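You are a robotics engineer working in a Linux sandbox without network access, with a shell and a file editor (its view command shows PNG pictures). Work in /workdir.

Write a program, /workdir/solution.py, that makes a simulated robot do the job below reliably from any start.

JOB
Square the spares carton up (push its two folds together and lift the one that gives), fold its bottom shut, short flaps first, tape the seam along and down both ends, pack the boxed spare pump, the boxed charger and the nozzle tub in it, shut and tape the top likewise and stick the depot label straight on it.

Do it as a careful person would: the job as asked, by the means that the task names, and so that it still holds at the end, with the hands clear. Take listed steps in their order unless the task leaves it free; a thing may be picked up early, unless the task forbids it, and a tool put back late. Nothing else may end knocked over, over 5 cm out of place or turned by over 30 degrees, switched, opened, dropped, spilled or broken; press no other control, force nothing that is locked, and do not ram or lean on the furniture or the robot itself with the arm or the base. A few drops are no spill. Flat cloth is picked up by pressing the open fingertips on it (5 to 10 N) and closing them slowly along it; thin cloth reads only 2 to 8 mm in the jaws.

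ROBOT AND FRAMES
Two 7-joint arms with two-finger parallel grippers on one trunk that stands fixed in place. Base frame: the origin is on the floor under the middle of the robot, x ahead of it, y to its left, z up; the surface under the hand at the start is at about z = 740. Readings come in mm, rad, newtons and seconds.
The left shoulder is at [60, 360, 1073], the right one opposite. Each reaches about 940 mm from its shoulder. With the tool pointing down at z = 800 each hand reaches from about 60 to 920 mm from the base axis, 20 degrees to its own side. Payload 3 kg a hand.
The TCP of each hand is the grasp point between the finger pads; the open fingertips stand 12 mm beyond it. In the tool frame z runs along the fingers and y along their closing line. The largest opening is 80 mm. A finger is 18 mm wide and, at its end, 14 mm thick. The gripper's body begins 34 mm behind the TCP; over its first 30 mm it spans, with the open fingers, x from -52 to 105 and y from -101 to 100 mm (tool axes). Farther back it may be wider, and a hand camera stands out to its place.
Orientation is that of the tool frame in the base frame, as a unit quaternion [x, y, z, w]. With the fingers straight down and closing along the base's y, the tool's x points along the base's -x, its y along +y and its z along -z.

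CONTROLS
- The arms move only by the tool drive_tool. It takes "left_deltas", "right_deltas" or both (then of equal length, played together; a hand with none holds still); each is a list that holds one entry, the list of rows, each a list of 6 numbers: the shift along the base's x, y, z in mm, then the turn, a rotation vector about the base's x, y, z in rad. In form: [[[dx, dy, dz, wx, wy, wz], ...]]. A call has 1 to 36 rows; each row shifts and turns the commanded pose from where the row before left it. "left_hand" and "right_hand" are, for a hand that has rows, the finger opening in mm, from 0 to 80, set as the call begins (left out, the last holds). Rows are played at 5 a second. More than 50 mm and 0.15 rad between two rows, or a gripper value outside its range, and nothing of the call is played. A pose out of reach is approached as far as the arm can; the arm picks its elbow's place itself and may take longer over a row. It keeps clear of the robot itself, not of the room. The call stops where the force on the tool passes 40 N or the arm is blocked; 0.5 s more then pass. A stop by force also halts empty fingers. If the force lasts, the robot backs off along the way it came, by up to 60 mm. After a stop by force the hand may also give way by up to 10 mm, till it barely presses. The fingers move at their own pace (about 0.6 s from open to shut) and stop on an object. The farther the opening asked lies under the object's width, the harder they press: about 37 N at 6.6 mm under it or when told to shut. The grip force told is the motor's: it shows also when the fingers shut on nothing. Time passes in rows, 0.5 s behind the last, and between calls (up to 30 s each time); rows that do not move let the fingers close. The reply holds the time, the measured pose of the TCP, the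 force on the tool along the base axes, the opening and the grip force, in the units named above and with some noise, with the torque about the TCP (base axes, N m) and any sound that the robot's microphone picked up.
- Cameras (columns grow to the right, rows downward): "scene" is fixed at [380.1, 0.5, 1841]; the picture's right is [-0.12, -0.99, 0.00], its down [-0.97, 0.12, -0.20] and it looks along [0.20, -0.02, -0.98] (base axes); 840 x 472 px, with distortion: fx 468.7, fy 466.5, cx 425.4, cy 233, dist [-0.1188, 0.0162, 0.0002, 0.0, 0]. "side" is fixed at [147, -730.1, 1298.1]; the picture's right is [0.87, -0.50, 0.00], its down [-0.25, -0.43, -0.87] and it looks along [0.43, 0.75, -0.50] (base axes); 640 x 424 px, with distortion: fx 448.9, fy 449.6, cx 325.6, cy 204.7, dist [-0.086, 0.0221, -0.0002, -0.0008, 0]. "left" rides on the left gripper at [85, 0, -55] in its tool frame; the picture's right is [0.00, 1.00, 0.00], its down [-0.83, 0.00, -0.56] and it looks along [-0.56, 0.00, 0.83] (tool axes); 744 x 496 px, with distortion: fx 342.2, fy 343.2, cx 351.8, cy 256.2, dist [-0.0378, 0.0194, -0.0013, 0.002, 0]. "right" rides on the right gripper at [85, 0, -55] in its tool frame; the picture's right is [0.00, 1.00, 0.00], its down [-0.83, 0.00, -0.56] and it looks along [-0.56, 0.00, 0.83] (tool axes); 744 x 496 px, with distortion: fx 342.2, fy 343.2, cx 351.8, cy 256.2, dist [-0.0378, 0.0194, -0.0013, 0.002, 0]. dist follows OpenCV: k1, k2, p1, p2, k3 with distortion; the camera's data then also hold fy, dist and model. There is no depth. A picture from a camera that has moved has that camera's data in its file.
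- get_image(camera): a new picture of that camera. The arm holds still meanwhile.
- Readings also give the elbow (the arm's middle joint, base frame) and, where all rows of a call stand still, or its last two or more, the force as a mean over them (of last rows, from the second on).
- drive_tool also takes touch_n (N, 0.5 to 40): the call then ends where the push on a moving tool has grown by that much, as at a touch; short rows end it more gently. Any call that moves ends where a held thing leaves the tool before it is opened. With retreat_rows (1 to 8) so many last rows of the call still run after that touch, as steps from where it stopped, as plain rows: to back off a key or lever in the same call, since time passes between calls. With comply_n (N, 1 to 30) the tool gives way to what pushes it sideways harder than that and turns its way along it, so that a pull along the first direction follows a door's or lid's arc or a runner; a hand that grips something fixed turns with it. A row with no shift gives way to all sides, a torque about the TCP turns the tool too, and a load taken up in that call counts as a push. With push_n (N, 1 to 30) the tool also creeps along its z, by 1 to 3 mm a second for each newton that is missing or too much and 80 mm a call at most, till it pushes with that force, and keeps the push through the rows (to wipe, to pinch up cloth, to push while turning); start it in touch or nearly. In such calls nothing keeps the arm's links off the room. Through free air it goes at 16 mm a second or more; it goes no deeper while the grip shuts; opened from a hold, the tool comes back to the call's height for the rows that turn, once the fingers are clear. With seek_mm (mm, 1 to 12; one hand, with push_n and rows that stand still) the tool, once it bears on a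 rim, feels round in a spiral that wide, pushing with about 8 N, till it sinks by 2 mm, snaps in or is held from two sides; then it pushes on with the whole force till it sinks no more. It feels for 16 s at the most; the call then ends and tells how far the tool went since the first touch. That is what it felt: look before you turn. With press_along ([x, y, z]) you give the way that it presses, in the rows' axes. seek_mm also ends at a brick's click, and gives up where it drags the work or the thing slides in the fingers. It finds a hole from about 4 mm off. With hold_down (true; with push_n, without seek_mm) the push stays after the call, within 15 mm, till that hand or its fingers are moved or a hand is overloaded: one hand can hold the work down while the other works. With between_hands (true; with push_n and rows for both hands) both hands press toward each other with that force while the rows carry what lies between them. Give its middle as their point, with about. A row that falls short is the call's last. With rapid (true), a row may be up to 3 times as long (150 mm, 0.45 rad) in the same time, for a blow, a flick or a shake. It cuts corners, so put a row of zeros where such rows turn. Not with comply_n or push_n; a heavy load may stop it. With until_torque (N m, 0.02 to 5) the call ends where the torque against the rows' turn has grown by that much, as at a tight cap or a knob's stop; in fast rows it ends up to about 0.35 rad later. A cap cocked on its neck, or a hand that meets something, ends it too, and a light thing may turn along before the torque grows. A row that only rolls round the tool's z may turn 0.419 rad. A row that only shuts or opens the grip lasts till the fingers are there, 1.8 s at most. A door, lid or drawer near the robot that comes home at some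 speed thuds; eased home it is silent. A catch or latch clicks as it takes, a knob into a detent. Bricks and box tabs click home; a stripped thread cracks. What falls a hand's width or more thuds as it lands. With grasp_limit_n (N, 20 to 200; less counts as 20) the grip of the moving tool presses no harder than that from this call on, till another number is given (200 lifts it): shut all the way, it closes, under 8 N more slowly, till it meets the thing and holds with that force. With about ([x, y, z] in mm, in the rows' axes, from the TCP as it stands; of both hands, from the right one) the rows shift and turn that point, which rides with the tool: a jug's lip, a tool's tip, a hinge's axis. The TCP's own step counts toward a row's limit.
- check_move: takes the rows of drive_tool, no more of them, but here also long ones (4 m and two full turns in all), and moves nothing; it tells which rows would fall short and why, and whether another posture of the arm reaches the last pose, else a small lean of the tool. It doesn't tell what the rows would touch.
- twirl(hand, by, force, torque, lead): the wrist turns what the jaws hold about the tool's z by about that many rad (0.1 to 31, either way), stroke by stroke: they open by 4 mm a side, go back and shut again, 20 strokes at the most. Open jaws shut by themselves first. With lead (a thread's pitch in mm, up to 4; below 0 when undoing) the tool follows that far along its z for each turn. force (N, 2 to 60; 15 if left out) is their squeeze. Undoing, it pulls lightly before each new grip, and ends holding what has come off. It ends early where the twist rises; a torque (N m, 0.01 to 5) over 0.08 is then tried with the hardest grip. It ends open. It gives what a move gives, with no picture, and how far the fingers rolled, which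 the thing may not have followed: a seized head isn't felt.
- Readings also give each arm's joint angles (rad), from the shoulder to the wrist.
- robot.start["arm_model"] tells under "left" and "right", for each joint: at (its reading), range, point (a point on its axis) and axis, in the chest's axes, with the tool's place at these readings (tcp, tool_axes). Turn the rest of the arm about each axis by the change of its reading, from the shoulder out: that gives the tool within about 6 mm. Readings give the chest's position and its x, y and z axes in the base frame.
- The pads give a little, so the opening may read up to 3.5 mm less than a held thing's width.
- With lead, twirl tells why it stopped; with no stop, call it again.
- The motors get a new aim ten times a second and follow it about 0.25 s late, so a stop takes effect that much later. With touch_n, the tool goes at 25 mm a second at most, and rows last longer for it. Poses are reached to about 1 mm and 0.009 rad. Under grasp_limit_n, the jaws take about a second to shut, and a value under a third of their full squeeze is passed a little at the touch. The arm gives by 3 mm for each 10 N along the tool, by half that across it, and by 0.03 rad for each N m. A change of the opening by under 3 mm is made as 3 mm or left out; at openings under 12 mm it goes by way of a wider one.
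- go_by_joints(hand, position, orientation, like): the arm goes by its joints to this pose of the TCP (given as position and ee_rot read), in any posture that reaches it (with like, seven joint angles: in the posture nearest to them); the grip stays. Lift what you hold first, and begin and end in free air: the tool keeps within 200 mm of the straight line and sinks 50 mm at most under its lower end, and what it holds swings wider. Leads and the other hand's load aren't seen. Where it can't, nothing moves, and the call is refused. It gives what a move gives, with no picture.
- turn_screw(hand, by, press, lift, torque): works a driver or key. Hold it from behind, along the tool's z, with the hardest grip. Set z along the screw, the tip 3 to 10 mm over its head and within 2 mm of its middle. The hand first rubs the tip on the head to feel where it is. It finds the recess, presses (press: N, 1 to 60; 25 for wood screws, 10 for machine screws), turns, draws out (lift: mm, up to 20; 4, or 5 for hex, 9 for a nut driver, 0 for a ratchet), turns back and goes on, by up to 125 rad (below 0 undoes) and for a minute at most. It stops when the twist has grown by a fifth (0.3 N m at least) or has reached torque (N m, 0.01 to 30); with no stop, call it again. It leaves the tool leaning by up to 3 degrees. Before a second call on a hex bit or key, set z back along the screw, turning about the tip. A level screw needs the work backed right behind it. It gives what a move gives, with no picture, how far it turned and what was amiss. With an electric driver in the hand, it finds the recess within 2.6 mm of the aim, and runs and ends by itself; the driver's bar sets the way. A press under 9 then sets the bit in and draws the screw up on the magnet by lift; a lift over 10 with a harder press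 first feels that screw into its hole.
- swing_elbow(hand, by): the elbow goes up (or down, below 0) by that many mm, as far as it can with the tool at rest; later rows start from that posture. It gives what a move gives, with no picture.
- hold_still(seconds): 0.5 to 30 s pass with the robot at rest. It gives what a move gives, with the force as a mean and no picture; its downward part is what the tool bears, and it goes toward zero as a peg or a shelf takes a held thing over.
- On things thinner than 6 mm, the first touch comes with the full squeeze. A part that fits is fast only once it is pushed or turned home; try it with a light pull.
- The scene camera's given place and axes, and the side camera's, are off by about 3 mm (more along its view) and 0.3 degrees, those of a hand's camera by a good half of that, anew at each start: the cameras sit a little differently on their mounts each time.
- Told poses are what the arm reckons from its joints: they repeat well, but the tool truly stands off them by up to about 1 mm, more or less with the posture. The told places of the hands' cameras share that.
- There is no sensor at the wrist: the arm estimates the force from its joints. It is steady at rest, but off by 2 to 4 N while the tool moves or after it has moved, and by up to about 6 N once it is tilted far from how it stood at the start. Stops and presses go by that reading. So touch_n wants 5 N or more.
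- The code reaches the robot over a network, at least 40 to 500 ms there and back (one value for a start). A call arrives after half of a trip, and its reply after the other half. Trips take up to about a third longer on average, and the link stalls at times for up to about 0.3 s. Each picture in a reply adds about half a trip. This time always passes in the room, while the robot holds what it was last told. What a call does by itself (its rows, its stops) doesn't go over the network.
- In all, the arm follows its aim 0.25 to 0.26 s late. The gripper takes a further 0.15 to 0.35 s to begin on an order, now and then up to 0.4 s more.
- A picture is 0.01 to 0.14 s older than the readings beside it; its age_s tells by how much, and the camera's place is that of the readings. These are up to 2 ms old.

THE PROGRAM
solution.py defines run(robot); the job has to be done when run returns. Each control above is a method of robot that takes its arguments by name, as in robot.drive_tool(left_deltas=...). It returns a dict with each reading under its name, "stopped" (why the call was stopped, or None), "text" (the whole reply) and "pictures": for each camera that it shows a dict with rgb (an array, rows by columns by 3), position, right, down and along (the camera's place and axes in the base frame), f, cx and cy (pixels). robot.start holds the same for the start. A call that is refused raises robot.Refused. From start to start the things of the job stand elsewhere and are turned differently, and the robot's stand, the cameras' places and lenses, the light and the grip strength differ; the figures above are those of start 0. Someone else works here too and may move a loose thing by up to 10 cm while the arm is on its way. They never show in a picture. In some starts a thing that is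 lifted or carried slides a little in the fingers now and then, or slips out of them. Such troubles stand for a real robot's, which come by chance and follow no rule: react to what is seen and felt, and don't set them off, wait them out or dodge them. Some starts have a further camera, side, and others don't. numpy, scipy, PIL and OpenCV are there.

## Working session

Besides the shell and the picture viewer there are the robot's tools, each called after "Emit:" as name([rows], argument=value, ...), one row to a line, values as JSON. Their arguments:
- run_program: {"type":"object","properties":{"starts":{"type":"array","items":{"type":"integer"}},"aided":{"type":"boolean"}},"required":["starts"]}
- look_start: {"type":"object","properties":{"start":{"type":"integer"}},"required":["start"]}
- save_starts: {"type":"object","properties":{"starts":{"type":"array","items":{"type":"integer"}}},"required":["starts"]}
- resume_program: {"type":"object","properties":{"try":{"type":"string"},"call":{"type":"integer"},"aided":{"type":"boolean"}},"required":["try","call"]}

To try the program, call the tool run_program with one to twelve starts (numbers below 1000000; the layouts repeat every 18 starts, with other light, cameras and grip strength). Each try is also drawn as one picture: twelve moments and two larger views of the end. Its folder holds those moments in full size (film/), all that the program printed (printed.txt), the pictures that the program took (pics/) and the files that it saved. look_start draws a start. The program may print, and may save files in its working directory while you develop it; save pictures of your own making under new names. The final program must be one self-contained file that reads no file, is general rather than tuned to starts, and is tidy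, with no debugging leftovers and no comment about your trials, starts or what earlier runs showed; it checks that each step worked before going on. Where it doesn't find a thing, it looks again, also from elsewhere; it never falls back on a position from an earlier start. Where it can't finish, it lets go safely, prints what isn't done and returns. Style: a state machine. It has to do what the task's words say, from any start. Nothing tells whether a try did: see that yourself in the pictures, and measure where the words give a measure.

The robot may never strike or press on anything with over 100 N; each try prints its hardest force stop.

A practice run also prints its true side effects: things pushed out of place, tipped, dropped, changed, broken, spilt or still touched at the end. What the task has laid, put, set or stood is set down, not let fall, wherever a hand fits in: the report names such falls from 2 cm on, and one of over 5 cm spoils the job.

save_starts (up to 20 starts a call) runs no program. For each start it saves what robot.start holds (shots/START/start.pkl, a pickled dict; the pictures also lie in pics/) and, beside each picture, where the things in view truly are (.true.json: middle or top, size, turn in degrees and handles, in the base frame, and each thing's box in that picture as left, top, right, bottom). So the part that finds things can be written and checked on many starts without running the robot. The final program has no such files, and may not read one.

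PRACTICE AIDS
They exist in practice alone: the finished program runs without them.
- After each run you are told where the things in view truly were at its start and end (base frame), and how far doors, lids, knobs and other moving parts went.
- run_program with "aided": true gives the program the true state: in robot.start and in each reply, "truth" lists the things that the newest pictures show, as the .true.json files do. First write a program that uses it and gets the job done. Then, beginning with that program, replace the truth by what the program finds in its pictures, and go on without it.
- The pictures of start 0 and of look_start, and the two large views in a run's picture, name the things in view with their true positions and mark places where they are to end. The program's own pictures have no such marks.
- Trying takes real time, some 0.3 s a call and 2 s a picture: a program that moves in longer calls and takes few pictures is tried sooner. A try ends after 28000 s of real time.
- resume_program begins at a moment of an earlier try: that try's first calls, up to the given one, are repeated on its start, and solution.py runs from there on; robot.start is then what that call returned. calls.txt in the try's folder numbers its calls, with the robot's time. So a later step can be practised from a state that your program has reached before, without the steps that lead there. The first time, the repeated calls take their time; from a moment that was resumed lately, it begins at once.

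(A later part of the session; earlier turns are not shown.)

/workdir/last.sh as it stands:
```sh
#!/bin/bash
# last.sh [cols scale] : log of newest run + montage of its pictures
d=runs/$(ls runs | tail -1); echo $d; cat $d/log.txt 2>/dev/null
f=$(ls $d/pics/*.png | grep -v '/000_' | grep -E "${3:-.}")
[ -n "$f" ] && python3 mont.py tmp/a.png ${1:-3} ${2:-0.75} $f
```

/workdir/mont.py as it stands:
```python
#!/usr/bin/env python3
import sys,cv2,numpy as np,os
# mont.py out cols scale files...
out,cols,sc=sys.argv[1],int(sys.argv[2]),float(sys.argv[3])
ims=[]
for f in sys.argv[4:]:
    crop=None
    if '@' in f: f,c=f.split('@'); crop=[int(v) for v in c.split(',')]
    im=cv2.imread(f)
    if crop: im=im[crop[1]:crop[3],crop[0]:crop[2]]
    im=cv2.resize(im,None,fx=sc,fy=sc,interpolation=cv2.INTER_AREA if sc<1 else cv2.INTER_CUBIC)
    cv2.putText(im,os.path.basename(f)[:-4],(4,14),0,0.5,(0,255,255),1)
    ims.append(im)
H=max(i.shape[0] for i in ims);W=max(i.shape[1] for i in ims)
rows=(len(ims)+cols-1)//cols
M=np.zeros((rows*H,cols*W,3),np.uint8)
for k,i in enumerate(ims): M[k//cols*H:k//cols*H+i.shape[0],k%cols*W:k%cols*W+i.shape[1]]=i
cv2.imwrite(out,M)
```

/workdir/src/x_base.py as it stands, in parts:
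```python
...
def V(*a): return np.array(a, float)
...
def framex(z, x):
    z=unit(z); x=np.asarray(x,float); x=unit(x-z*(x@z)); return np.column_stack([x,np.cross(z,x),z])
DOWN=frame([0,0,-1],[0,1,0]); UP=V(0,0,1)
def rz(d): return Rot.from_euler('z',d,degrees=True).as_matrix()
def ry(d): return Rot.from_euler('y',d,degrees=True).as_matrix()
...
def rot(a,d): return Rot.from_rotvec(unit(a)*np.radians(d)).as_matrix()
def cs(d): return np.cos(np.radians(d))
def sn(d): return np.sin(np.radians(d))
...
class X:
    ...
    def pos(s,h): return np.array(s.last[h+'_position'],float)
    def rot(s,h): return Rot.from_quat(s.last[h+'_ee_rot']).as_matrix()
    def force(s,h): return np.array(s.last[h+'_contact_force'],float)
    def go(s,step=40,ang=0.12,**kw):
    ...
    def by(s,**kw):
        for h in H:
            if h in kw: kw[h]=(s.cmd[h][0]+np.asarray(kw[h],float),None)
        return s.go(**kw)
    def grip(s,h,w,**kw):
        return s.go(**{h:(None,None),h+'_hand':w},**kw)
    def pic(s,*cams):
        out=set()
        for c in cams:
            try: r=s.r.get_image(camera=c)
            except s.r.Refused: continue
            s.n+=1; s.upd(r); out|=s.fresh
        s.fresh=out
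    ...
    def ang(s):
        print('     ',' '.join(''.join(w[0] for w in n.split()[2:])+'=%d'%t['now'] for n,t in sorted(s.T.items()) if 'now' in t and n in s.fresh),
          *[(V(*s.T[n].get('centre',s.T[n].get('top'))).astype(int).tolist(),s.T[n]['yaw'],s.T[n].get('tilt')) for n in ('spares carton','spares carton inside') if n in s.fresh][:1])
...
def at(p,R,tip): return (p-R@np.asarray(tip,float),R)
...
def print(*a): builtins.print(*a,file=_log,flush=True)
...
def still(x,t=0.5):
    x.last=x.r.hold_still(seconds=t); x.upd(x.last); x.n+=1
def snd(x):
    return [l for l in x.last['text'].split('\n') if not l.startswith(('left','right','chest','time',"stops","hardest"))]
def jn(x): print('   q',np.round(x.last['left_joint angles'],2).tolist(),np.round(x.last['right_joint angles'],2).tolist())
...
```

```bash
cd /workdir && ./last.sh 3 0.7 | cut -c1-170
```

```text
runs/043_start16
   q [-0.18, 0.15, 0.34, 2.34, 1.51, 1.24, -2.46] [-0.15, 0.19, -0.18, 2.26, 1.19, 1.6, -2.51]
[6] near L [537.9  45.9 855.6] [ 2.4  0.1 -0.5] 60.1 R [ 538.  -252.4  855.5] [-4.9  3.3 -3.4] 60.1
   q [-0.09, 0.58, 0.39, 2.19, 1.62, 1.05, -2.74] [-0.09, 0.52, -0.08, 2.23, 1.35, 1.44, -2.76]
[[('cam', 24), ('stalk', 65), ('wrist', 100), ('finger', 106)], [('cam', 24), ('stalk', 65), ('wrist', 99), ('finger', 106)]]
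[7] squeeze L [539.   33.7 855.3] [ 0.9 13.9  1.7] 60.3 R [ 539.  -240.6  855.7] [-5.5 -9.1 -3.8] 60.2
      bbf=90 btf=1 bw=90 fbf=90 lbf=90 ltf=1 lw=89 rbf=90 rtf=0 rw=89 ([452, -103, 876], -90.0, 90)
[8] lift L [539.   33.4 928. ] [ 0.5 16.8 -0.7] 60.3 R [ 538.8 -240.6  929.8] [-2.8 -9.9 -5.9] 60.2
      bbf=90 bw=90 fbf=90 ftf=0 lbf=90 ltf=1 lw=89 rbf=90 rtf=0 rw=89 ([452, -103, 950], -90.0, 90)
[9] -135 L [540.5  33.2 926.8] [ 2.3 15.   0.2] 60.3 R [ 540.5 -240.   927.7] [-4.2 -9.1 -4.9] 60.2
   q [-0.13, 0.51, 0.42, 2.15, 1.52, 1.24, -1.82] [-0.06, 0.44, -0.11, 2.19, 1.29, 1.64, -1.88]
      bbf=90 bw=90 fbf=90 ftf=0 lbf=90 ltf=1 lw=89 rbf=90 rtf=0 rw=89 ([495, -103, 1004], -90.0, 135)
[10] -90 L [539.4  32.2 925.5] [ 2.1 14.   2.2] 60.2 R [ 538.4 -238.7  926.1] [ -3.4 -10.1  -7.1] 60.5
   q [-0.17, 0.53, 0.46, 2.21, 1.69, 1.28, -1.17] [-0.09, 0.45, -0.11, 2.26, 1.43, 1.68, -1.15]
      bbf=90 btf=1 bw=90 fbf=90 lbf=90 ltf=1 lw=90 rbf=90 rtf=0 rw=89 ([563, -103, 1013], -91.0, 180)
[[('slab', 83), ('knob', 89), ('wrist', 136), ('finger', 150)], [('slab', 85), ('wrist', 139), ('finger', 150), ('cam', 167)]]
[12] -45 L [537.7  33.  926.4] [ 1.8 14.1  0.3] 60.2 R [ 536.6 -240.   927.9] [-2.2 -9.  -5.6] 60.5
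   q [-0.17, 0.42, 0.51, 2.29, 1.83, 1.1, -0.4] [-0.05, 0.33, -0.12, 2.37, 1.5, 1.5, -0.36]
      bbf=90 btf=1 bw=90 fbf=90 ftf=0 lbf=89 ltf=1 lw=90 rbf=89 rtf=0 rw=89 ([618, -104, 970], -90.0, 135)
[13] 0 L [539.3  34.2 928.1] [ 1.7 14.4  0.6] 60.2 R [ 537.8 -239.8  929.2] [-3.6 -9.3 -5.3] 60.2
   q [-0.16, 0.41, 0.5, 2.24, 1.62, 1.04, 0.54] [-0.02, 0.32, -0.13, 2.31, 1.35, 1.45, 0.5]
      bbf=90 btf=1 bw=90 fbf=90 ftf=0 lbf=89 ltf=1 lw=90 rbf=89 rtf=0 rw=89 ([626, -104, 901], -90.0, 90)
[14] down L [539.   33.7 823.6] [ 2.7 15.2  0.8] 60.2 R [ 537.6 -240.1  825.1] [-2.5 -9.9 -4. ] 60.2
      bbf=90 btf=1 bw=90 fbf=90 ftf=0 lbf=89 ltf=1 lw=90 rbf=89 rtf=0 rw=89 ([625, -104, 797], -90.0, 90)
[[('box', 44), ('wrist', 68), ('finger', 75), ('slab', 78)], [('box', 45), ('wrist', 70), ('finger', 76), ('slab', 79)]]
[16] open L [537.7  81.  902.5] [ 2.1  2.2 -0.8] 60.1 R [ 537.6 -287.   903.1] [-3.7  4.5 -6.1] 60.1
      bbf=90 btf=1 bw=90 fbf=90 ftf=0 lbf=89 ltf=1 lw=89 rbf=89 rtf=0 rw=89 ([624, -103, 792], -90.0, 90)
       [624.0, -103.0, 792.0] -90.0 90 None
      back top flap [452.0, -103.0, 886.0] [451.0, -103.0, 843.0] [0.0, 1.0, 0.0] 1.2
      back wall [451.0, -103.0, 792.0] [453.0, -223.0, 792.0] [0.0, 0.0, -1.0] 90.1
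      front top flap [624.0, -103.0, 886.0] [624.0, -103.0, 843.0] [0.0, -1.0, 0.0] 0.1
      inside [538.0, -103.0, 748.0] -90.0 None None
      left bottom flap [537.0, -24.0, 746.0] [537.0, 19.0, 746.0] [-1.0, 0.0, 0.0] 89.9
      left top flap [537.0, 18.0, 882.0] [537.0, 19.0, 839.0] [1.0, 0.0, 0.0] 1.2
      left wall [537.0, 19.0, 792.0] [452.0, 17.0, 792.0] [0.0, 0.0, -1.0] 89.9
      right bottom flap [538.0, -182.0, 746.0] [538.0, -225.0, 746.0] [1.0, 0.0, 0.0] 89.9
      right top flap [538.0, -225.0, 882.0] [538.0, -225.0, 839.0] [-1.0, 0.0, 0.0] -0.0
      right wall [538.0, -225.0, 792.0] [623.0, -223.0, 792.0] [0.0, 0.0, -1.0] 89.9
```

View /workdir/tmp/a.png

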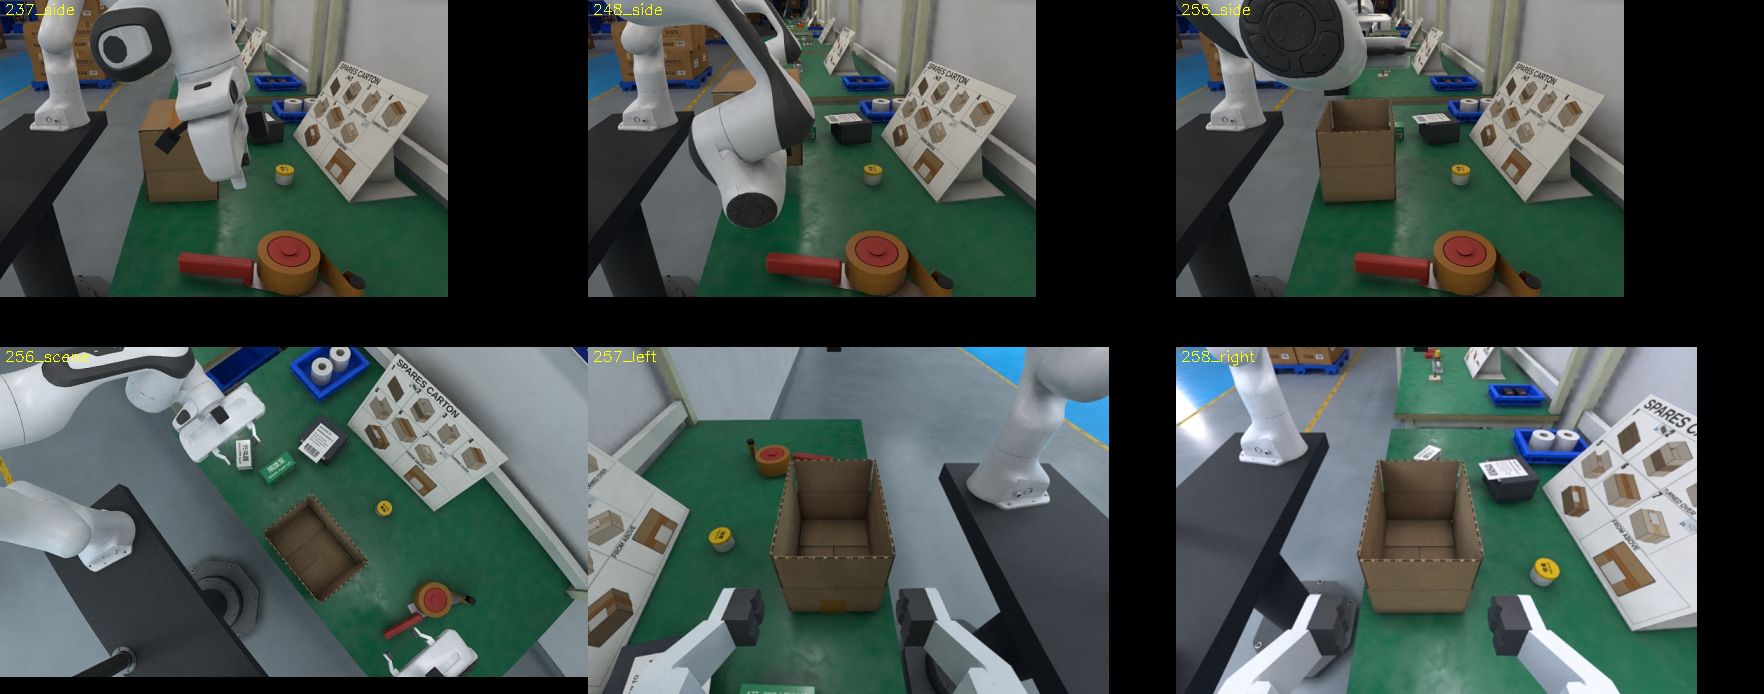

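```bash
cd /workdir && tail -1 runs/043_start16/calls.txt && cat src/x_base.py - > solution.py <<'EOF'
def run(robot):
    x=X(robot); x.pic('side','scene')
    x.go(right=(V(500,-450,1150),DOWN),left=(V(560,200,1100),DOWN),ang=0.08); x.pic('scene')
    h='left'
    def rep(t,n):
        a=x.T[n]; c=x.T['spares carton inside']
        print(x.n,t,x.pos(h),x.force(h),x.last[h+'_gripper_width'],'|',a['centre'],a['yaw'],a.get('tilt'),n in x.fresh,'|',c['top'],c['yaw'],snd(x))
    for n,Hh,W,s,th,uu in (('boxed spare pump',46,52,1,10,24),('boxed charger',38,48,-1,6,20),('nozzle tub',38,49,0,0,0)):
        t=x.T[n]; print(t); yaw=(t['yaw']+90)%180-90
        if t['size'][0]<t['size'][1]: yaw=t['yaw']%180-90
        if s==0: yaw=-20
        R=rz(yaw)@ry(8)@DOWN; p=V(*t['centre'][:2],740+Hh-6)
        x.go(left=[(V(*p[:2],1020),R),(p+UP*60,R)],left_hand=75,ang=0.08); x.go(left=(p,R),step=15)
        x.grip(h,0,grasp_limit_n=20); rep('grip',n)
        x.go(left=(V(*p[:2],1010),R),step=25); still(x); rep('up',n)
        c=x.T['spares carton inside']; C=V(*c['top'][:2],740); Z=rz(c['yaw']+90); u=Z@V(0,-1,0); v=Z@V(1,0,0)
        def P(a,z,th=0): return (C+u*a+v*17+UP*z,rot(v,-th)@Z@ry(8)@DOWN)
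        x.go(left=P(0,270),ang=0.08); x.pic('left'); z0=4.5+Hh-6+W/2*sn(th)
        x.go(left=P(0,z0+25),step=15); rep('in',n)
        x.go(left=P(s*uu,z0+12,s*th),step=6,ang=0.05); rep('side',n)
        x.go(left=P(s*uu,z0-1,s*th),step=3,touch_n=6); rep('down',n)
        x.grip(h,W+14); rep('open',n)
        x.go(left=P(s*(uu-6),Hh+32,s*th),step=8); rep('rise',n)
        if s:
            x.go(left=P(-s*16,Hh+32),left_hand=0,step=8,ang=0.05); x.pic('left')
            x.go(left=P(-s*21,Hh-4,-s*6),step=6,ang=0.04); rep('beside',n)
            x.go(left=P(s*10,Hh-4),step=5,ang=0.04); rep('pushed',n)
            x.grip(h,30); x.grip(h,55); x.grip(h,78); rep('spread',n)
        x.go(left=[P(0,80),P(0,270)],step=15); x.pic('left'); rep('out',n)
    x.go(left=(V(560,200,1100),DOWN)); x.pic('scene'); x.ang()
EOF
```

```text
207 586.0 s get_image
```

Emit:
resume_program(try="043_start16", call=207, aided=true)

```text
start 16: the program ran to its end; ended at 710 s after 62 calls; force stops 0; side effects: none; picture: runs/044_start16/film.png
truly, at the start (base frame, mm): spares carton middle [610.0, -107.0, 742.0], turned -84.0 degrees; boxed spare pump middle [620.0, 175.0, 763.0], turned -1.0 degrees; spares carton inside top [566.0, -111.0, 828.0], turned -84.0 degrees; boxed charger middle [563.0, 286.0, 759.0], turned -125.0 degrees; nozzle tub middle [803.0, -146.0, 759.0], turned 87.0 degrees; depot label middle [767.0, 147.0, 815.0], turned -79.0 degrees; spares carton front bottom flap middle [517.0, -116.0, 742.0], turned to 0.0 degrees (shut 90.0, open 0.0); spares carton left bottom flap middle [517.0, -81.0, 749.0], turned to 0.0 degrees (shut 90.0, open 0.0); spares carton back bottom flap middle [533.0, -285.0, 752.0], turned to 0.0 degrees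 (shut 90.0, open 0.0); spares carton left wall middle [606.0, -72.0, 749.0], turned to 2.0 degrees (shut 90.0, open 0.0); spares carton back wall middle [627.0, -276.0, 752.0], turned to 178.0 degrees (shut 90.0, open 0.0); spares carton right bottom flap middle [541.0, -319.0, 745.0], turned to -0.0 degrees (shut 90.0, open 0.0); spares carton right wall middle [630.0, -311.0, 745.0], turned to 2.0 degrees (shut 90.0, open 0.0); label feeder middle [793.0, 152.0, 777.0], turned -79.0 degrees; spares carton left top flap middle [696.0, -63.0, 749.0], turned to 0.0 degrees (shut 90.0, open 0.0); spares carton front top flap middle [703.0, -97.0, 742.0], turned to 0.0 degrees (shut 90.0, open 0.0)
truly, at the end (base frame, mm): spares carton middle [625.0, -103.0, 792.0], turned -90.0 degrees; boxed spare pump middle [555.0, -193.0, 770.0], turned -4.0 degrees; spares carton inside top [538.0, -103.0, 748.0], turned -90.0 degrees; boxed charger middle [553.0, -12.0, 766.0], turned -176.0 degrees; nozzle tub middle [803.0, -146.0, 759.0], turned 87.0 degrees; depot label middle [767.0, 147.0, 815.0], turned -79.0 degrees; spares carton left top flap middle [537.0, 18.0, 882.0], turned to 1.2 degrees (shut 90.0, open 0.0); spares carton right top flap middle [538.0, -225.0, 882.0], turned to -0.0 degrees (shut 90.0, open 0.0); spares carton left wall middle [537.0, 18.0, 792.0], turned to 89.9 degrees (shut 90.0, open 0.0); spares carton front top flap middle [624.0, -103.0, 886.0], turned to 0.1 degrees (shut 90.0, open 0.0); spares carton back top flap middle [452.0, -103.0, 886.0], turned to 1.2 degrees (shut 90.0, open 0.0); label feeder middle [793.0, 152.0, 777.0], turned -79.0 degrees; spares carton left bottom flap middle [538.0, -25.0, 746.0], turned to 89.8 degrees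 (shut 90.0, open 0.0); spares carton right wall middle [538.0, -225.0, 792.0], turned to 89.9 degrees (shut 90.0, open 0.0); red tape gun middle [694.0, -467.0, 769.0], turned -12.0 degrees; spares carton back wall middle [451.0, -103.0, 792.0], turned to 90.1 degrees (shut 90.0, open 0.0)
truly, parts that move: spares carton front bottom flap turns from 90 (shut) to 0 (open) degrees: 0 at the start, 0 to 90.3 on the way, 90.1 at the end; spares carton left bottom flap turns from 90 (shut) to 0 (open) degrees: 0 at the start, 0 to 90 on the way, 89.8 at the end; spares carton back bottom flap turns from 90 (shut) to 0 (open) degrees: 0 at the start, 0 to 90.3 on the way, 90.1 at the end; spares carton left wall turns from 90 (shut) to 0 (open) degrees: 2 at the start, 2 to 90 on the way, 89.9 at the end; spares carton back wall turns from 90 (shut) to 0 (open) degrees: 178 at the start, 90.1 to 178 on the way, 90.1 at the end; spares carton right bottom flap turns from 90 (shut) to 0 (open) degrees: -0 at the start, -0 to 90 on the way, 89.8 at the end; spares carton right wall turns from 90 (shut) to 0 (open) degrees: 2 at the start, 2 to 89.9 on the way, 89.9 at the end; spares carton left top flap turns from 90 (shut) to 0 (open) degrees: 0 at the start, 0 to 1.3 on the way, 1.2 at the end
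```

```bash
cd /workdir && ./last.sh 4 0.6 left | cut -c1-200
```

```text
runs/044_start16
{'name': 'boxed spare pump', 'centre': [620.0, 175.0, 763.0], 'size': [110.0, 52.0, 46.0], 'yaw': -1.0, 'tilt': 0, 'foot_top_z': [740.0, 786.0]}
7 grip [619.9 175.7 780.4] [-1.8 -0.3  3.2] 51.4 | [619.0, 176.0, 763.0] -1.0 0 True | [538.0, -103.0, 748.0] -90.0 []
9 up [ 620.2  175.7 1010. ] [-1.  -0.3 -3.9] 51.4 | [620.0, 176.0, 993.0] -1.0 0 True | [538.0, -103.0, 748.0] -90.0 []
12 in [ 555.7 -102.8  813.1] [ 1.   0.2 -3.6] 51.4 | [555.0, -102.0, 796.0] 0.0 0 True | [538.0, -103.0, 748.0] -90.0 []
13 side [ 555.3 -126.9  801.7] [ 0.6  0.1 -4.1] 51.4 | [555.0, -130.0, 784.0] 0.0 10 True | [538.0, -103.0, 748.0] -90.0 []
14 down [ 556.  -126.7  788.2] [ 1.5  0.8 -3.6] 51.4 | [556.0, -129.0, 771.0] 0.0 10 True | [538.0, -103.0, 748.0] -90.0 []
15 open [ 555.4 -126.   788. ] [ 1.3  0.9 -1.1] 66.3 | [556.0, -131.0, 769.0] 0.0 6 True | [538.0, -103.0, 748.0] -90.0 []
16 rise [ 555.3 -121.1  817.6] [ 0.9  0.  -0.7] 66.3 | [556.0, -131.0, 769.0] 0.0 6 True | [538.0, -103.0, 748.0] -90.0 []
19 beside [555.8 -81.6 782.4] [ 0.  -0.9  0.2] 0.0 | [556.0, -131.0, 769.0] 0.0 6 True | [538.0, -103.0, 748.0] -90.0 []
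20 pushed [ 555.9 -111.9  783.5] [1.2 1.6 2.9] 0.0 | [555.0, -154.0, 770.0] -5.0 0 True | [538.0, -103.0, 748.0] -90.0 []
  OFF 22 left 3.2 0.0 [0.354, 0.932, 0.48, 1.508, -0.374, 0.909, 0.93] []
  OFF 23 left 3.2 0.0 [0.351, 0.932, 0.48, 1.511, -0.374, 0.904, 0.929] []
23 spread [ 556.7 -111.2  784.1] [1.2 1.5 1.7] 78.0 | [555.0, -193.0, 770.0] -4.0 0 True | [538.0, -103.0, 748.0] -90.0 []
25 out [ 555.5 -102.  1010.2] [ 1.8 -0.4 -0.9] 78.4 | [555.0, -193.0, 770.0] -4.0 0 True | [538.0, -103.0, 748.0] -90.0 []
{'name': 'boxed charger', 'centre': [563.0, 286.0, 759.0], 'size': [92.0, 48.0, 38.0], 'yaw': -125.0, 'tilt': 0, 'foot_top_z': [740.0, 778.0]}
28 grip [563.7 286.2 771.6] [ 0.5 -0.5 -0.1] 47.3 | [563.0, 286.0, 759.0] -125.0 0 True | [538.0, -103.0, 748.0] -90.0 []
30 up [ 563.4  286.8 1010. ] [ 0.5 -0.7 -3. ] 47.2 | [563.0, 286.0, 997.0] -125.0 0 True | [538.0, -103.0, 748.0] -90.0 []
33 in [ 555.5 -102.3  803.6] [ 0.2  0.1 -2. ] 47.2 | [555.0, -102.0, 791.0] -179.0 0 True | [538.0, -103.0, 748.0] -90.0 []
34 side [555.3 -82.7 791.3] [ 1.2 -1.6 -1.3] 47.2 | [555.0, -81.0, 779.0] -179.0 6 True | [538.0, -103.0, 748.0] -90.0 []
35 down [555.2 -82.4 778.4] [ 0.9 -1.1 -0.7] 47.2 | [555.0, -81.0, 766.0] -179.0 6 True | [538.0, -103.0, 748.0] -90.0 []
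36 open [555.2 -82.3 778. ] [ 0.5 -1.2  0.5] 62.1 | [555.0, -81.0, 765.0] -179.0 6 True | [538.0, -103.0, 748.0] -90.0 []
37 rise [555.5 -88.4 809.8] [ 2.2 -0.5 -0.9] 62.1 | [555.0, -81.0, 765.0] -179.0 6 True | [538.0, -103.0, 748.0] -90.0 []
40 beside [ 555.9 -123.9  775.4] [ 1.4 -1.1  0.6] 0.0 | [555.0, -81.0, 765.0] -179.0 6 True | [538.0, -103.0, 748.0] -90.0 []
41 pushed [555.4 -92.7 774.4] [ 0.8 -1.   0.6] 0.0 | [553.0, -51.0, 766.0] -175.0 0 True | [538.0, -103.0, 748.0] -90.0 []
44 spread [555.3 -93.  774.9] [ 0.6 -0.3 -0.1] 77.6 | [553.0, -12.0, 766.0] -176.0 0 True | [538.0, -103.0, 748.0] -90.0 []
46 out [ 554.9 -102.8 1010.1] [ 0.8  0.2 -1.6] 77.7 | [553.0, -12.0, 766.0] -176.0 0 True | [538.0, -103.0, 748.0] -90.0 []
{'name': 'nozzle tub', 'centre': [803.0, -146.0, 759.0], 'size': [49.0, 49.0, 38.0], 'yaw': 87.0, 'tilt': 0, 'foot_top_z': [740.0, 778.0]}
  OFF 47 left 236.7 0.21 [0.548, 1.157, 0.475, 0.396, -0.353, 1.742, 0.595] []
  OFF 48 left 278.2 0.21 [0.532, 1.124, 0.45, 0.476, -0.325, 1.696, 0.599] []
49 grip [ 657.7 -119.  1007.5] [ 0.9  0.6 -0.5] 0.0 | [803.0, -146.0, 759.0] 87.0 0 True | [538.0, -103.0, 748.0] -90.0 []
  OFF 50 left 148.2 0.2 [0.541, 1.108, 0.403, 0.497, -0.283, 1.686, 0.585] []
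51 up [ 658.  -118.6 1007.2] [ 1.1  0.2 -0.9] 0.0 | [803.0, -146.0, 759.0] 87.0 0 True | [538.0, -103.0, 748.0] -90.0 []
54 in [ 555.8 -102.9  802.1] [ 1.4 -1.7 -0.1] 0.0 | [803.0, -146.0, 759.0] 87.0 0 True | [538.0, -103.0, 748.0] -90.0 []
55 side [ 556.1 -102.7  789. ] [ 1.3 -1.1 -0.3] 0.0 | [803.0, -146.0, 759.0] 87.0 0 True | [538.0, -103.0, 748.0] -90.0 []
56 down [ 555.5 -102.6  775.1] [ 1.  -0.6 -1.5] 0.0 | [803.0, -146.0, 759.0] 87.0 0 True | [538.0, -103.0, 748.0] -90.0 []
57 open [ 555.6 -102.5  775.6] [ 0.9 -0.3 -1.2] 63.1 | [803.0, -146.0, 759.0] 87.0 0 True | [538.0, -103.0, 748.0] -90.0 []
58 rise [ 555.6 -102.5  810. ] [ 0.6 -1.1 -1.3] 63.1 | [803.0, -146.0, 759.0] 87.0 0 True | [538.0, -103.0, 748.0] -90.0 []
60 out [ 555.8 -102.5 1010.1] [ 1.   0.4 -0.6] 63.1 | [803.0, -146.0, 759.0] 87.0 0 True | [538.0, -103.0, 748.0] -90.0 []
      btf=1 bw=90 ftf=0 lbf=89 ltf=1 lw=89 rtf=0 rw=89 ([625, -103, 792], -90.0, 90)
```

View /workdir/tmp/a.png

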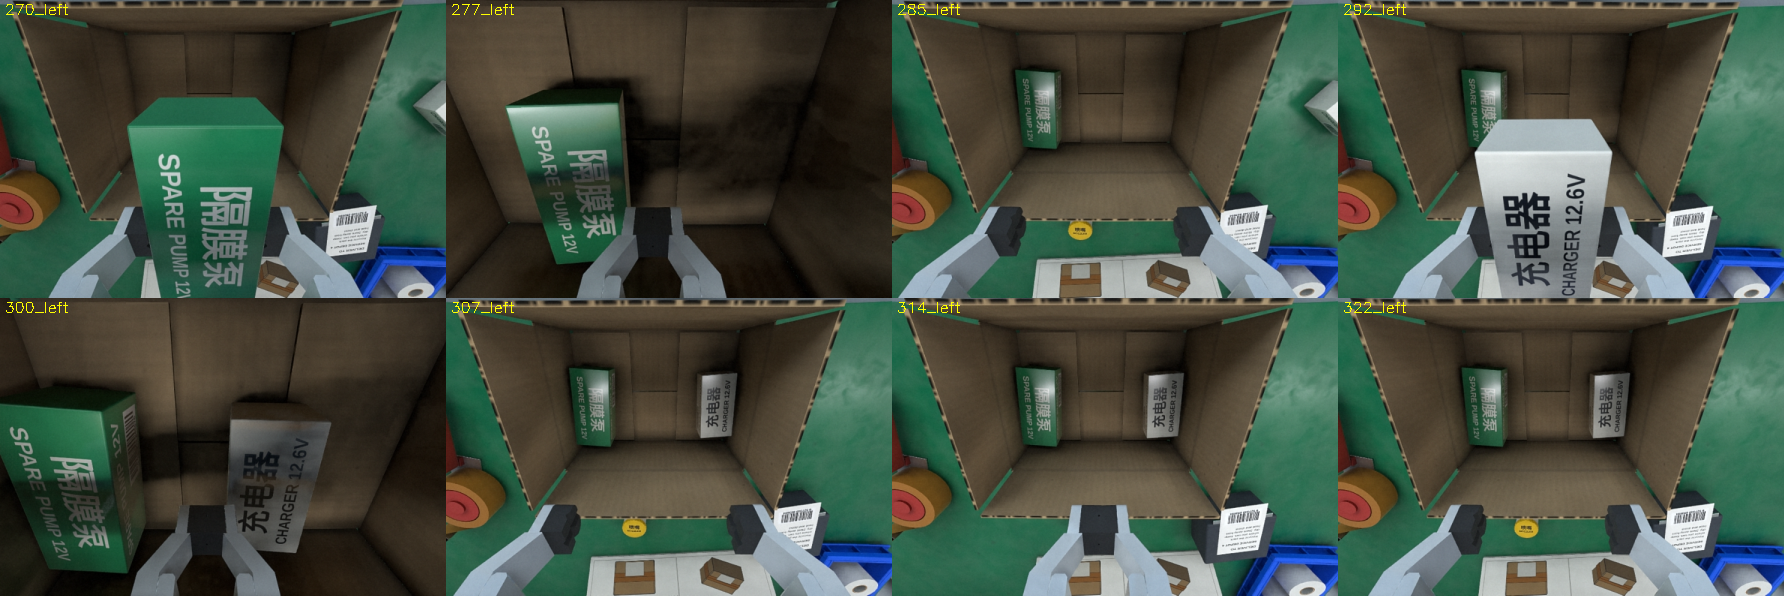

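```bash
cd /workdir && cat src/x_base.py - > solution.py <<'EOF'
def run(robot):
    x=X(robot); x.pic('side','scene')
    t=x.T['depot label']; print(t); print(x.T['label feeder'])
    L=V(*t['centre']); d=V(cs(t['yaw']+90),sn(t['yaw']+90),0); s=np.cross(UP,d)
    def rep(k): t=x.T['depot label']; print(x.n,k,x.pos('left'),x.force('left'),x.last['left_gripper_width'],{a:b for a,b in t.items() if a!='name'},'depot label' in x.fresh,x.T['label feeder']['centre'],snd(x))
    x.go(left=(L-d*40+UP*90,rz(t['yaw']+90)@ry(10)@DOWN),left_hand=80,ang=0.08); x.pic('left')
    b=40; z=d*cs(b)-UP*sn(b); R=framex(z,s)
    E=L-d*57
    x.go(left=[(E-d*60+UP*150,R)],left_hand=50,ang=0.08); jn(x)
    x.go(left=[(E-d*40+UP*0,R)],step=15); x.pic('left'); rep('before')
    x.go(left=(E+d*6,R),step=8); x.pic('left'); rep('at')
    x.grip('left',25); x.pic('left'); rep(25)
    x.grip('left',12); x.pic('left'); rep(12)
    x.grip('left',0); x.pic('left'); rep(0)
    for k in range(3):
        x.by(left=UP*20-d*5,step=5); x.pic('left'); rep('lift')
    x.by(left=UP*120,step=15); x.pic('left','side'); rep('up')
EOF
```

```text
(no output)
```

Emit:
resume_program(try="044_start16", call=269, aided=true)

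```text
start 16: the program ran to its end; ended at 749 s after 24 calls; force stops 0; side effects: sc label is still touched; picture: runs/045_start16/film.png
truly, at the start (base frame, mm): spares carton middle [610.0, -107.0, 742.0], turned -84.0 degrees; boxed spare pump middle [620.0, 175.0, 763.0], turned -1.0 degrees; spares carton inside top [566.0, -111.0, 828.0], turned -84.0 degrees; boxed charger middle [563.0, 286.0, 759.0], turned -125.0 degrees; nozzle tub middle [803.0, -146.0, 759.0], turned 87.0 degrees; depot label middle [767.0, 147.0, 815.0], turned -79.0 degrees; spares carton front bottom flap middle [517.0, -116.0, 742.0], turned to 0.0 degrees (shut 90.0, open 0.0); spares carton left bottom flap middle [517.0, -81.0, 749.0], turned to 0.0 degrees (shut 90.0, open 0.0); spares carton back bottom flap middle [533.0, -285.0, 752.0], turned to 0.0 degrees (shut 90.0, open 0.0); spares carton left wall middle [606.0, -72.0, 749.0], turned to 2.0 degrees (shut 90.0, open 0.0); spares carton back wall middle [627.0, -276.0, 752.0], turned to 178.0 degrees (shut 90.0, open 0.0); spares carton right bottom flap middle [541.0, -319.0, 745.0], turned to -0.0 degrees (shut 90.0, open 0.0); spares carton right wall middle [630.0, -311.0, 745.0], turned to 2.0 degrees (shut 90.0, open 0.0); label feeder middle [793.0, 152.0, 777.0], turned -79.0 degrees; spares carton left top flap middle [696.0, -63.0, 749.0], turned to 0.0 degrees (shut 90.0, open 0.0); spares carton front top flap middle [703.0, -97.0, 742.0], turned to 0.0 degrees (shut 90.0, open 0.0)
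truly, at the end (base frame, mm): spares carton middle [625.0, -103.0, 792.0], turned -90.0 degrees; boxed spare pump middle [555.0, -193.0, 770.0], turned -4.0 degrees; spares carton inside top [538.0, -103.0, 748.0], turned -90.0 degrees; boxed charger middle [553.0, -12.0, 766.0], turned -176.0 degrees; nozzle tub middle [803.0, -146.0, 759.0], turned 87.0 degrees; depot label middle [737.0, 141.0, 954.0], turned -79.0 degrees; spares carton left top flap middle [537.0, 18.0, 882.0], turned to 1.2 degrees (shut 90.0, open 0.0); label feeder middle [793.0, 152.0, 777.0], turned -79.0 degrees; spares carton front top flap middle [624.0, -103.0, 886.0], turned to 0.1 degrees (shut 90.0, open 0.0); spares carton left wall middle [537.0, 18.0, 792.0], turned to 89.9 degrees (shut 90.0, open 0.0); spares carton left bottom flap middle [538.0, -25.0, 746.0], turned to 89.8 degrees (shut 90.0, open 0.0); spares carton right top flap middle [538.0, -225.0, 882.0], turned to -0.0 degrees (shut 90.0, open 0.0); spares carton back top flap middle [452.0, -103.0, 886.0], turned to 1.2 degrees (shut 90.0, open 0.0); spares carton front bottom flap middle [581.0, -103.0, 742.0], turned to 90.1 degrees (shut 90.0, open 0.0); leaflet middle [1018.0, -47.0, 873.0], turned -86.0 degrees; spares carton back wall middle [451.0, -103.0, 792.0], turned to 90.1 degrees (shut 90.0, open 0.0)
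truly, parts that move: spares carton front bottom flap turns from 90 (shut) to 0 (open) degrees: 0 at the start, 0 to 90.2 on the way, 90.1 at the end; spares carton left bottom flap turns from 90 (shut) to 0 (open) degrees: 0 at the start, 0 to 89.9 on the way, 89.8 at the end; spares carton back bottom flap turns from 90 (shut) to 0 (open) degrees: 0 at the start, 0 to 90.2 on the way, 90.1 at the end; spares carton left wall turns from 90 (shut) to 0 (open) degrees: 2 at the start, 2 to 89.9 on the way, 89.9 at the end; spares carton back wall turns from 90 (shut) to 0 (open) degrees: 178 at the start, 90.1 to 178 on the way, 90.1 at the end; spares carton right bottom flap turns from 90 (shut) to 0 (open) degrees: -0 at the start, -0 to 89.9 on the way, 89.8 at the end; spares carton right wall turns from 90 (shut) to 0 (open) degrees: 2 at the start, 2 to 89.9 on the way, 89.9 at the end; spares carton left top flap turns from 90 (shut) to 0 (open) degrees: 0 at the start, 0 to 1.2 on the way, 1.2 at the end
```

```bash
cd /workdir && ./last.sh 4 0.6 'left|side' | cut -c1-260
```

```text
runs/045_start16
{'name': 'depot label', 'centre': [767.0, 147.0, 815.0], 'size': [76.0, 114.0, 0.0], 'yaw': -79.0, 'tilt': 0, 'foot_top_z': [814.0, 816.0]}
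{'name': 'label feeder', 'centre': [793.0, 152.0, 777.0], 'size': [120.0, 118.0, 75.0], 'yaw': -79.0, 'tilt': 0, 'foot_top_z': [740.0, 815.0]}
   q [0.25, 0.27, 0.14, 2.13, -1.68, 0.46, 0.49] [-0.05, -0.35, -0.13, 2.24, -0.05, 1.25, -0.16]
7 before [671.9 128.4 815.7] [-0.6  0.3  1.9] 50.1 {'centre': [767.0, 147.0, 815.0], 'size': [76.0, 114.0, 0.0], 'yaw': -79.0, 'tilt': 0, 'foot_top_z': [814.0, 816.0]} True [793.0, 152.0, 777.0] []
9 at [716.4 137.8 814.4] [0.3 0.7 0.6] 50.1 {'centre': [767.0, 147.0, 815.0], 'size': [76.0, 114.0, 0.0], 'yaw': -79.0, 'tilt': 0, 'foot_top_z': [814.0, 816.0]} True [793.0, 152.0, 777.0] []
11 25 [716.4 137.6 814.7] [0.3 0.8 0.6] 25.0 {'centre': [767.0, 147.0, 815.0], 'size': [76.0, 114.0, 0.0], 'yaw': -79.0, 'tilt': 0, 'foot_top_z': [814.0, 816.0]} True [793.0, 152.0, 777.0] []
13 12 [717.7 137.9 818. ] [0.7 0.6 5. ] 13.8 {'centre': [767.0, 147.0, 815.0], 'size': [76.0, 114.0, 0.0], 'yaw': -79.0, 'tilt': 0, 'foot_top_z': [814.0, 816.0]} True [793.0, 152.0, 777.0] []
15 0 [716.6 137.8 821.9] [-5.7  2.1 14. ] 9.6 {'centre': [767.0, 147.0, 818.0], 'size': [76.0, 114.0, 0.0], 'yaw': -79.0, 'tilt': 0, 'foot_top_z': [815.0, 820.0]} True [793.0, 152.0, 777.0] []
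17 lift [711.6 136.3 836.3] [-0.9  0.8  3.7] 1.6 {'centre': [762.0, 146.0, 826.0], 'size': [76.0, 114.0, 0.0], 'yaw': -79.0, 'tilt': 0, 'foot_top_z': [815.0, 837.0]} True [793.0, 152.0, 777.0] []
19 lift [706.6 135.5 855.4] [-0.3 -0.5  0.6] 0.5 {'centre': [755.0, 145.0, 836.0], 'size': [76.0, 114.0, 0.0], 'yaw': -79.0, 'tilt': 20, 'foot_top_z': [815.0, 857.0]} True [793.0, 152.0, 777.0] []
21 lift [702.2 134.4 875.9] [0.4 0.  0.8] 0.5 {'centre': [747.0, 143.0, 846.0], 'size': [76.0, 114.0, 0.0], 'yaw': -79.0, 'tilt': 33, 'foot_top_z': [815.0, 877.0]} True [793.0, 152.0, 777.0] []
24 up [701.9 134.9 994.3] [-0.4  0.   1. ] 0.5 {'centre': [737.0, 142.0, 954.0], 'size': [76.0, 114.0, 0.0], 'yaw': -79.0, 'tilt': 51, 'foot_top_z': [912.0, 997.0]} True [793.0, 152.0, 777.0] []
```

View /workdir/tmp/a.png

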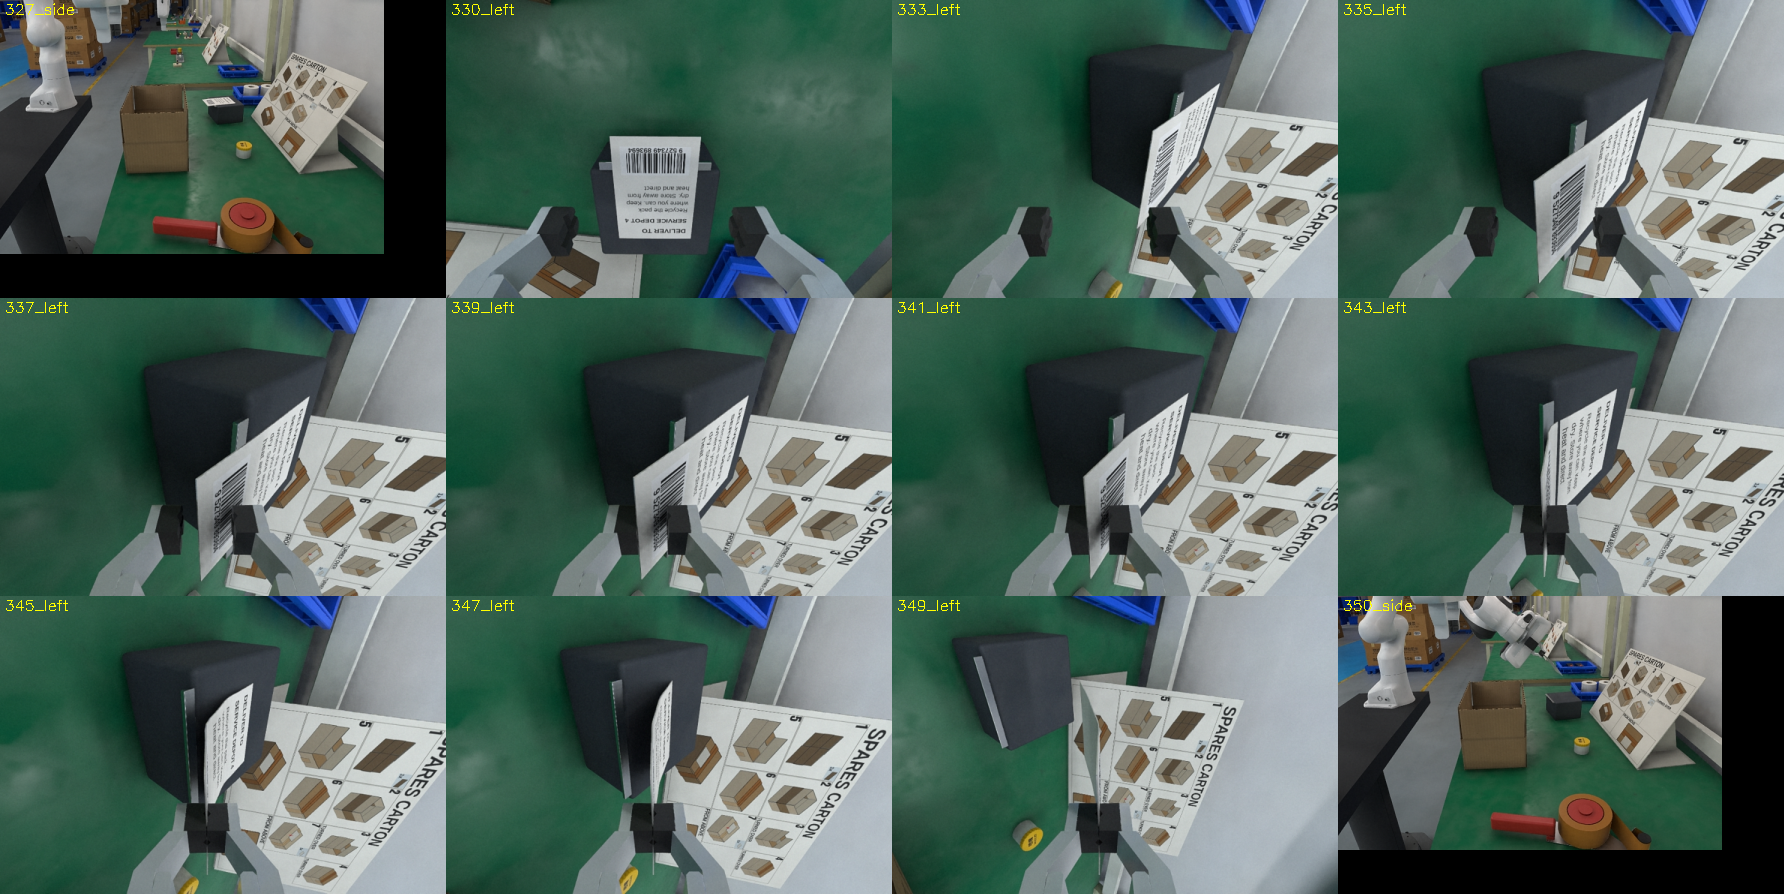

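```bash
cd /workdir && cat tmp/map.py | head -40; python3 tmp/map.py | tail -20; ls -la tmp/*.png | tail -5
```

```text
import sys; sys.path.insert(0,'/workdir')
from dev import *
ims=[]
s=0.36
def px(p): return (int((480-p[1])*s),int((1000-p[0])*s))
for k in range(18):
    T=truth(k); im=np.full((int(680*s),int(1300*s),3),255,np.uint8)
    for x in (400,500,600,700,800,900): cv2.line(im,px((x,480)),px((x,-820)),(225,225,225))
    for y in range(-800,500,100): cv2.line(im,px((1000,y)),px((300,y)),(225,225,225) if y else (150,150,150))
    def rect(t,x0,x1,y0,y1,col):
        a=np.radians(t['yaw']); u=np.array([np.cos(a),np.sin(a)]); w=np.array([-u[1],u[0]]); c=np.array(t['centre'][:2])
        cv2.fillPoly(im,[np.array([px(c+u*i+w*j) for i,j in((x0,y0),(x1,y0),(x1,y1),(x0,y1))])],col)
    for n,t in T.items():
        if n=='spares carton': rect(t,-120,290,-135,135,(120,170,200)); rect(t,-120,290,-50,50,(90,140,180))
        elif 'gun' in n: rect(t,-154,-24,-26,-4,(0,0,220)); rect(t,-20,88,-46,64,(0,140,220)); rect(t,88,153,-62,-20,(80,80,80))
        elif 'carton' not in n and 'label'!=n[-5:]:
            a,b=t['size'][:2]; rect(t,-a/2,a/2,-b/2,b/2,{'boxed spare pump':(0,160,0),'boxed charger':(200,160,160),'nozzle tub':(0,220,220)}.get(n,(0,0,0)))
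    cv2.putText(im,str(k),(5,18),0,0.6,(0,0,255)); cv2.rectangle(im,(0,0),im.shape[1::-1],(0,0,0)); ims.append(im)
cv2.imwrite('tmp/a.png',np.vstack([np.hstack(ims[i:i+3]) for i in range(0,18,3)]))
-rw-r--r-- 1 agent agent  222975 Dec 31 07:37 tmp/a.png
-rw-r--r-- 1 agent agent 1588694 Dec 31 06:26 tmp/b.png
-rw-r--r-- 1 agent agent 2100178 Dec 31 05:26 tmp/c.png
-rw-r--r-- 1 agent agent 3514698 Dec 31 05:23 tmp/m0.png
-rw-r--r-- 1 agent agent 3400181 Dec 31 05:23 tmp/m1.png
```

```bash
cd /workdir && cat src/x_base.py - > solution.py <<'EOF'
def run(robot):
    x=X(robot)
    R=ry(25)@DOWN
    def cam(a,b,z,R=R): return at(V(a,b,z),R,(85,0,-55))
    x.go(left=cam(560,130,1250),right=cam(560,-370,1250),ang=0.08); x.pic('left','right','scene')
    def c(n): return x.T[n]['centre']
    R2=ry(15)@DOWN
    def near(n,d=280): p=c(n); return cam(min(p[0]-50,660),p[1],p[2]+d,R2)
    x.go(left=near('boxed spare pump'),right=near('red tape gun',330),ang=0.08); x.pic('left','right')
    x.go(left=near('boxed charger'),right=near('nozzle tub'),ang=0.08); x.pic('left','right')
    p=c('spares carton'); x.go(left=near('depot label',250),right=cam(p[0]-50,p[1]-150,1120,R),ang=0.08); x.pic('left','right')
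    x.go(left=(None,None),right=(None,None),left_hand=0,right_hand=0); still(x,1)
    json.dump(dict(T=x.T,grip=[x.last[h+'_grip_force'] for h in H]),open('truth.json','w'))
EOF
```

```text
(no output)
```

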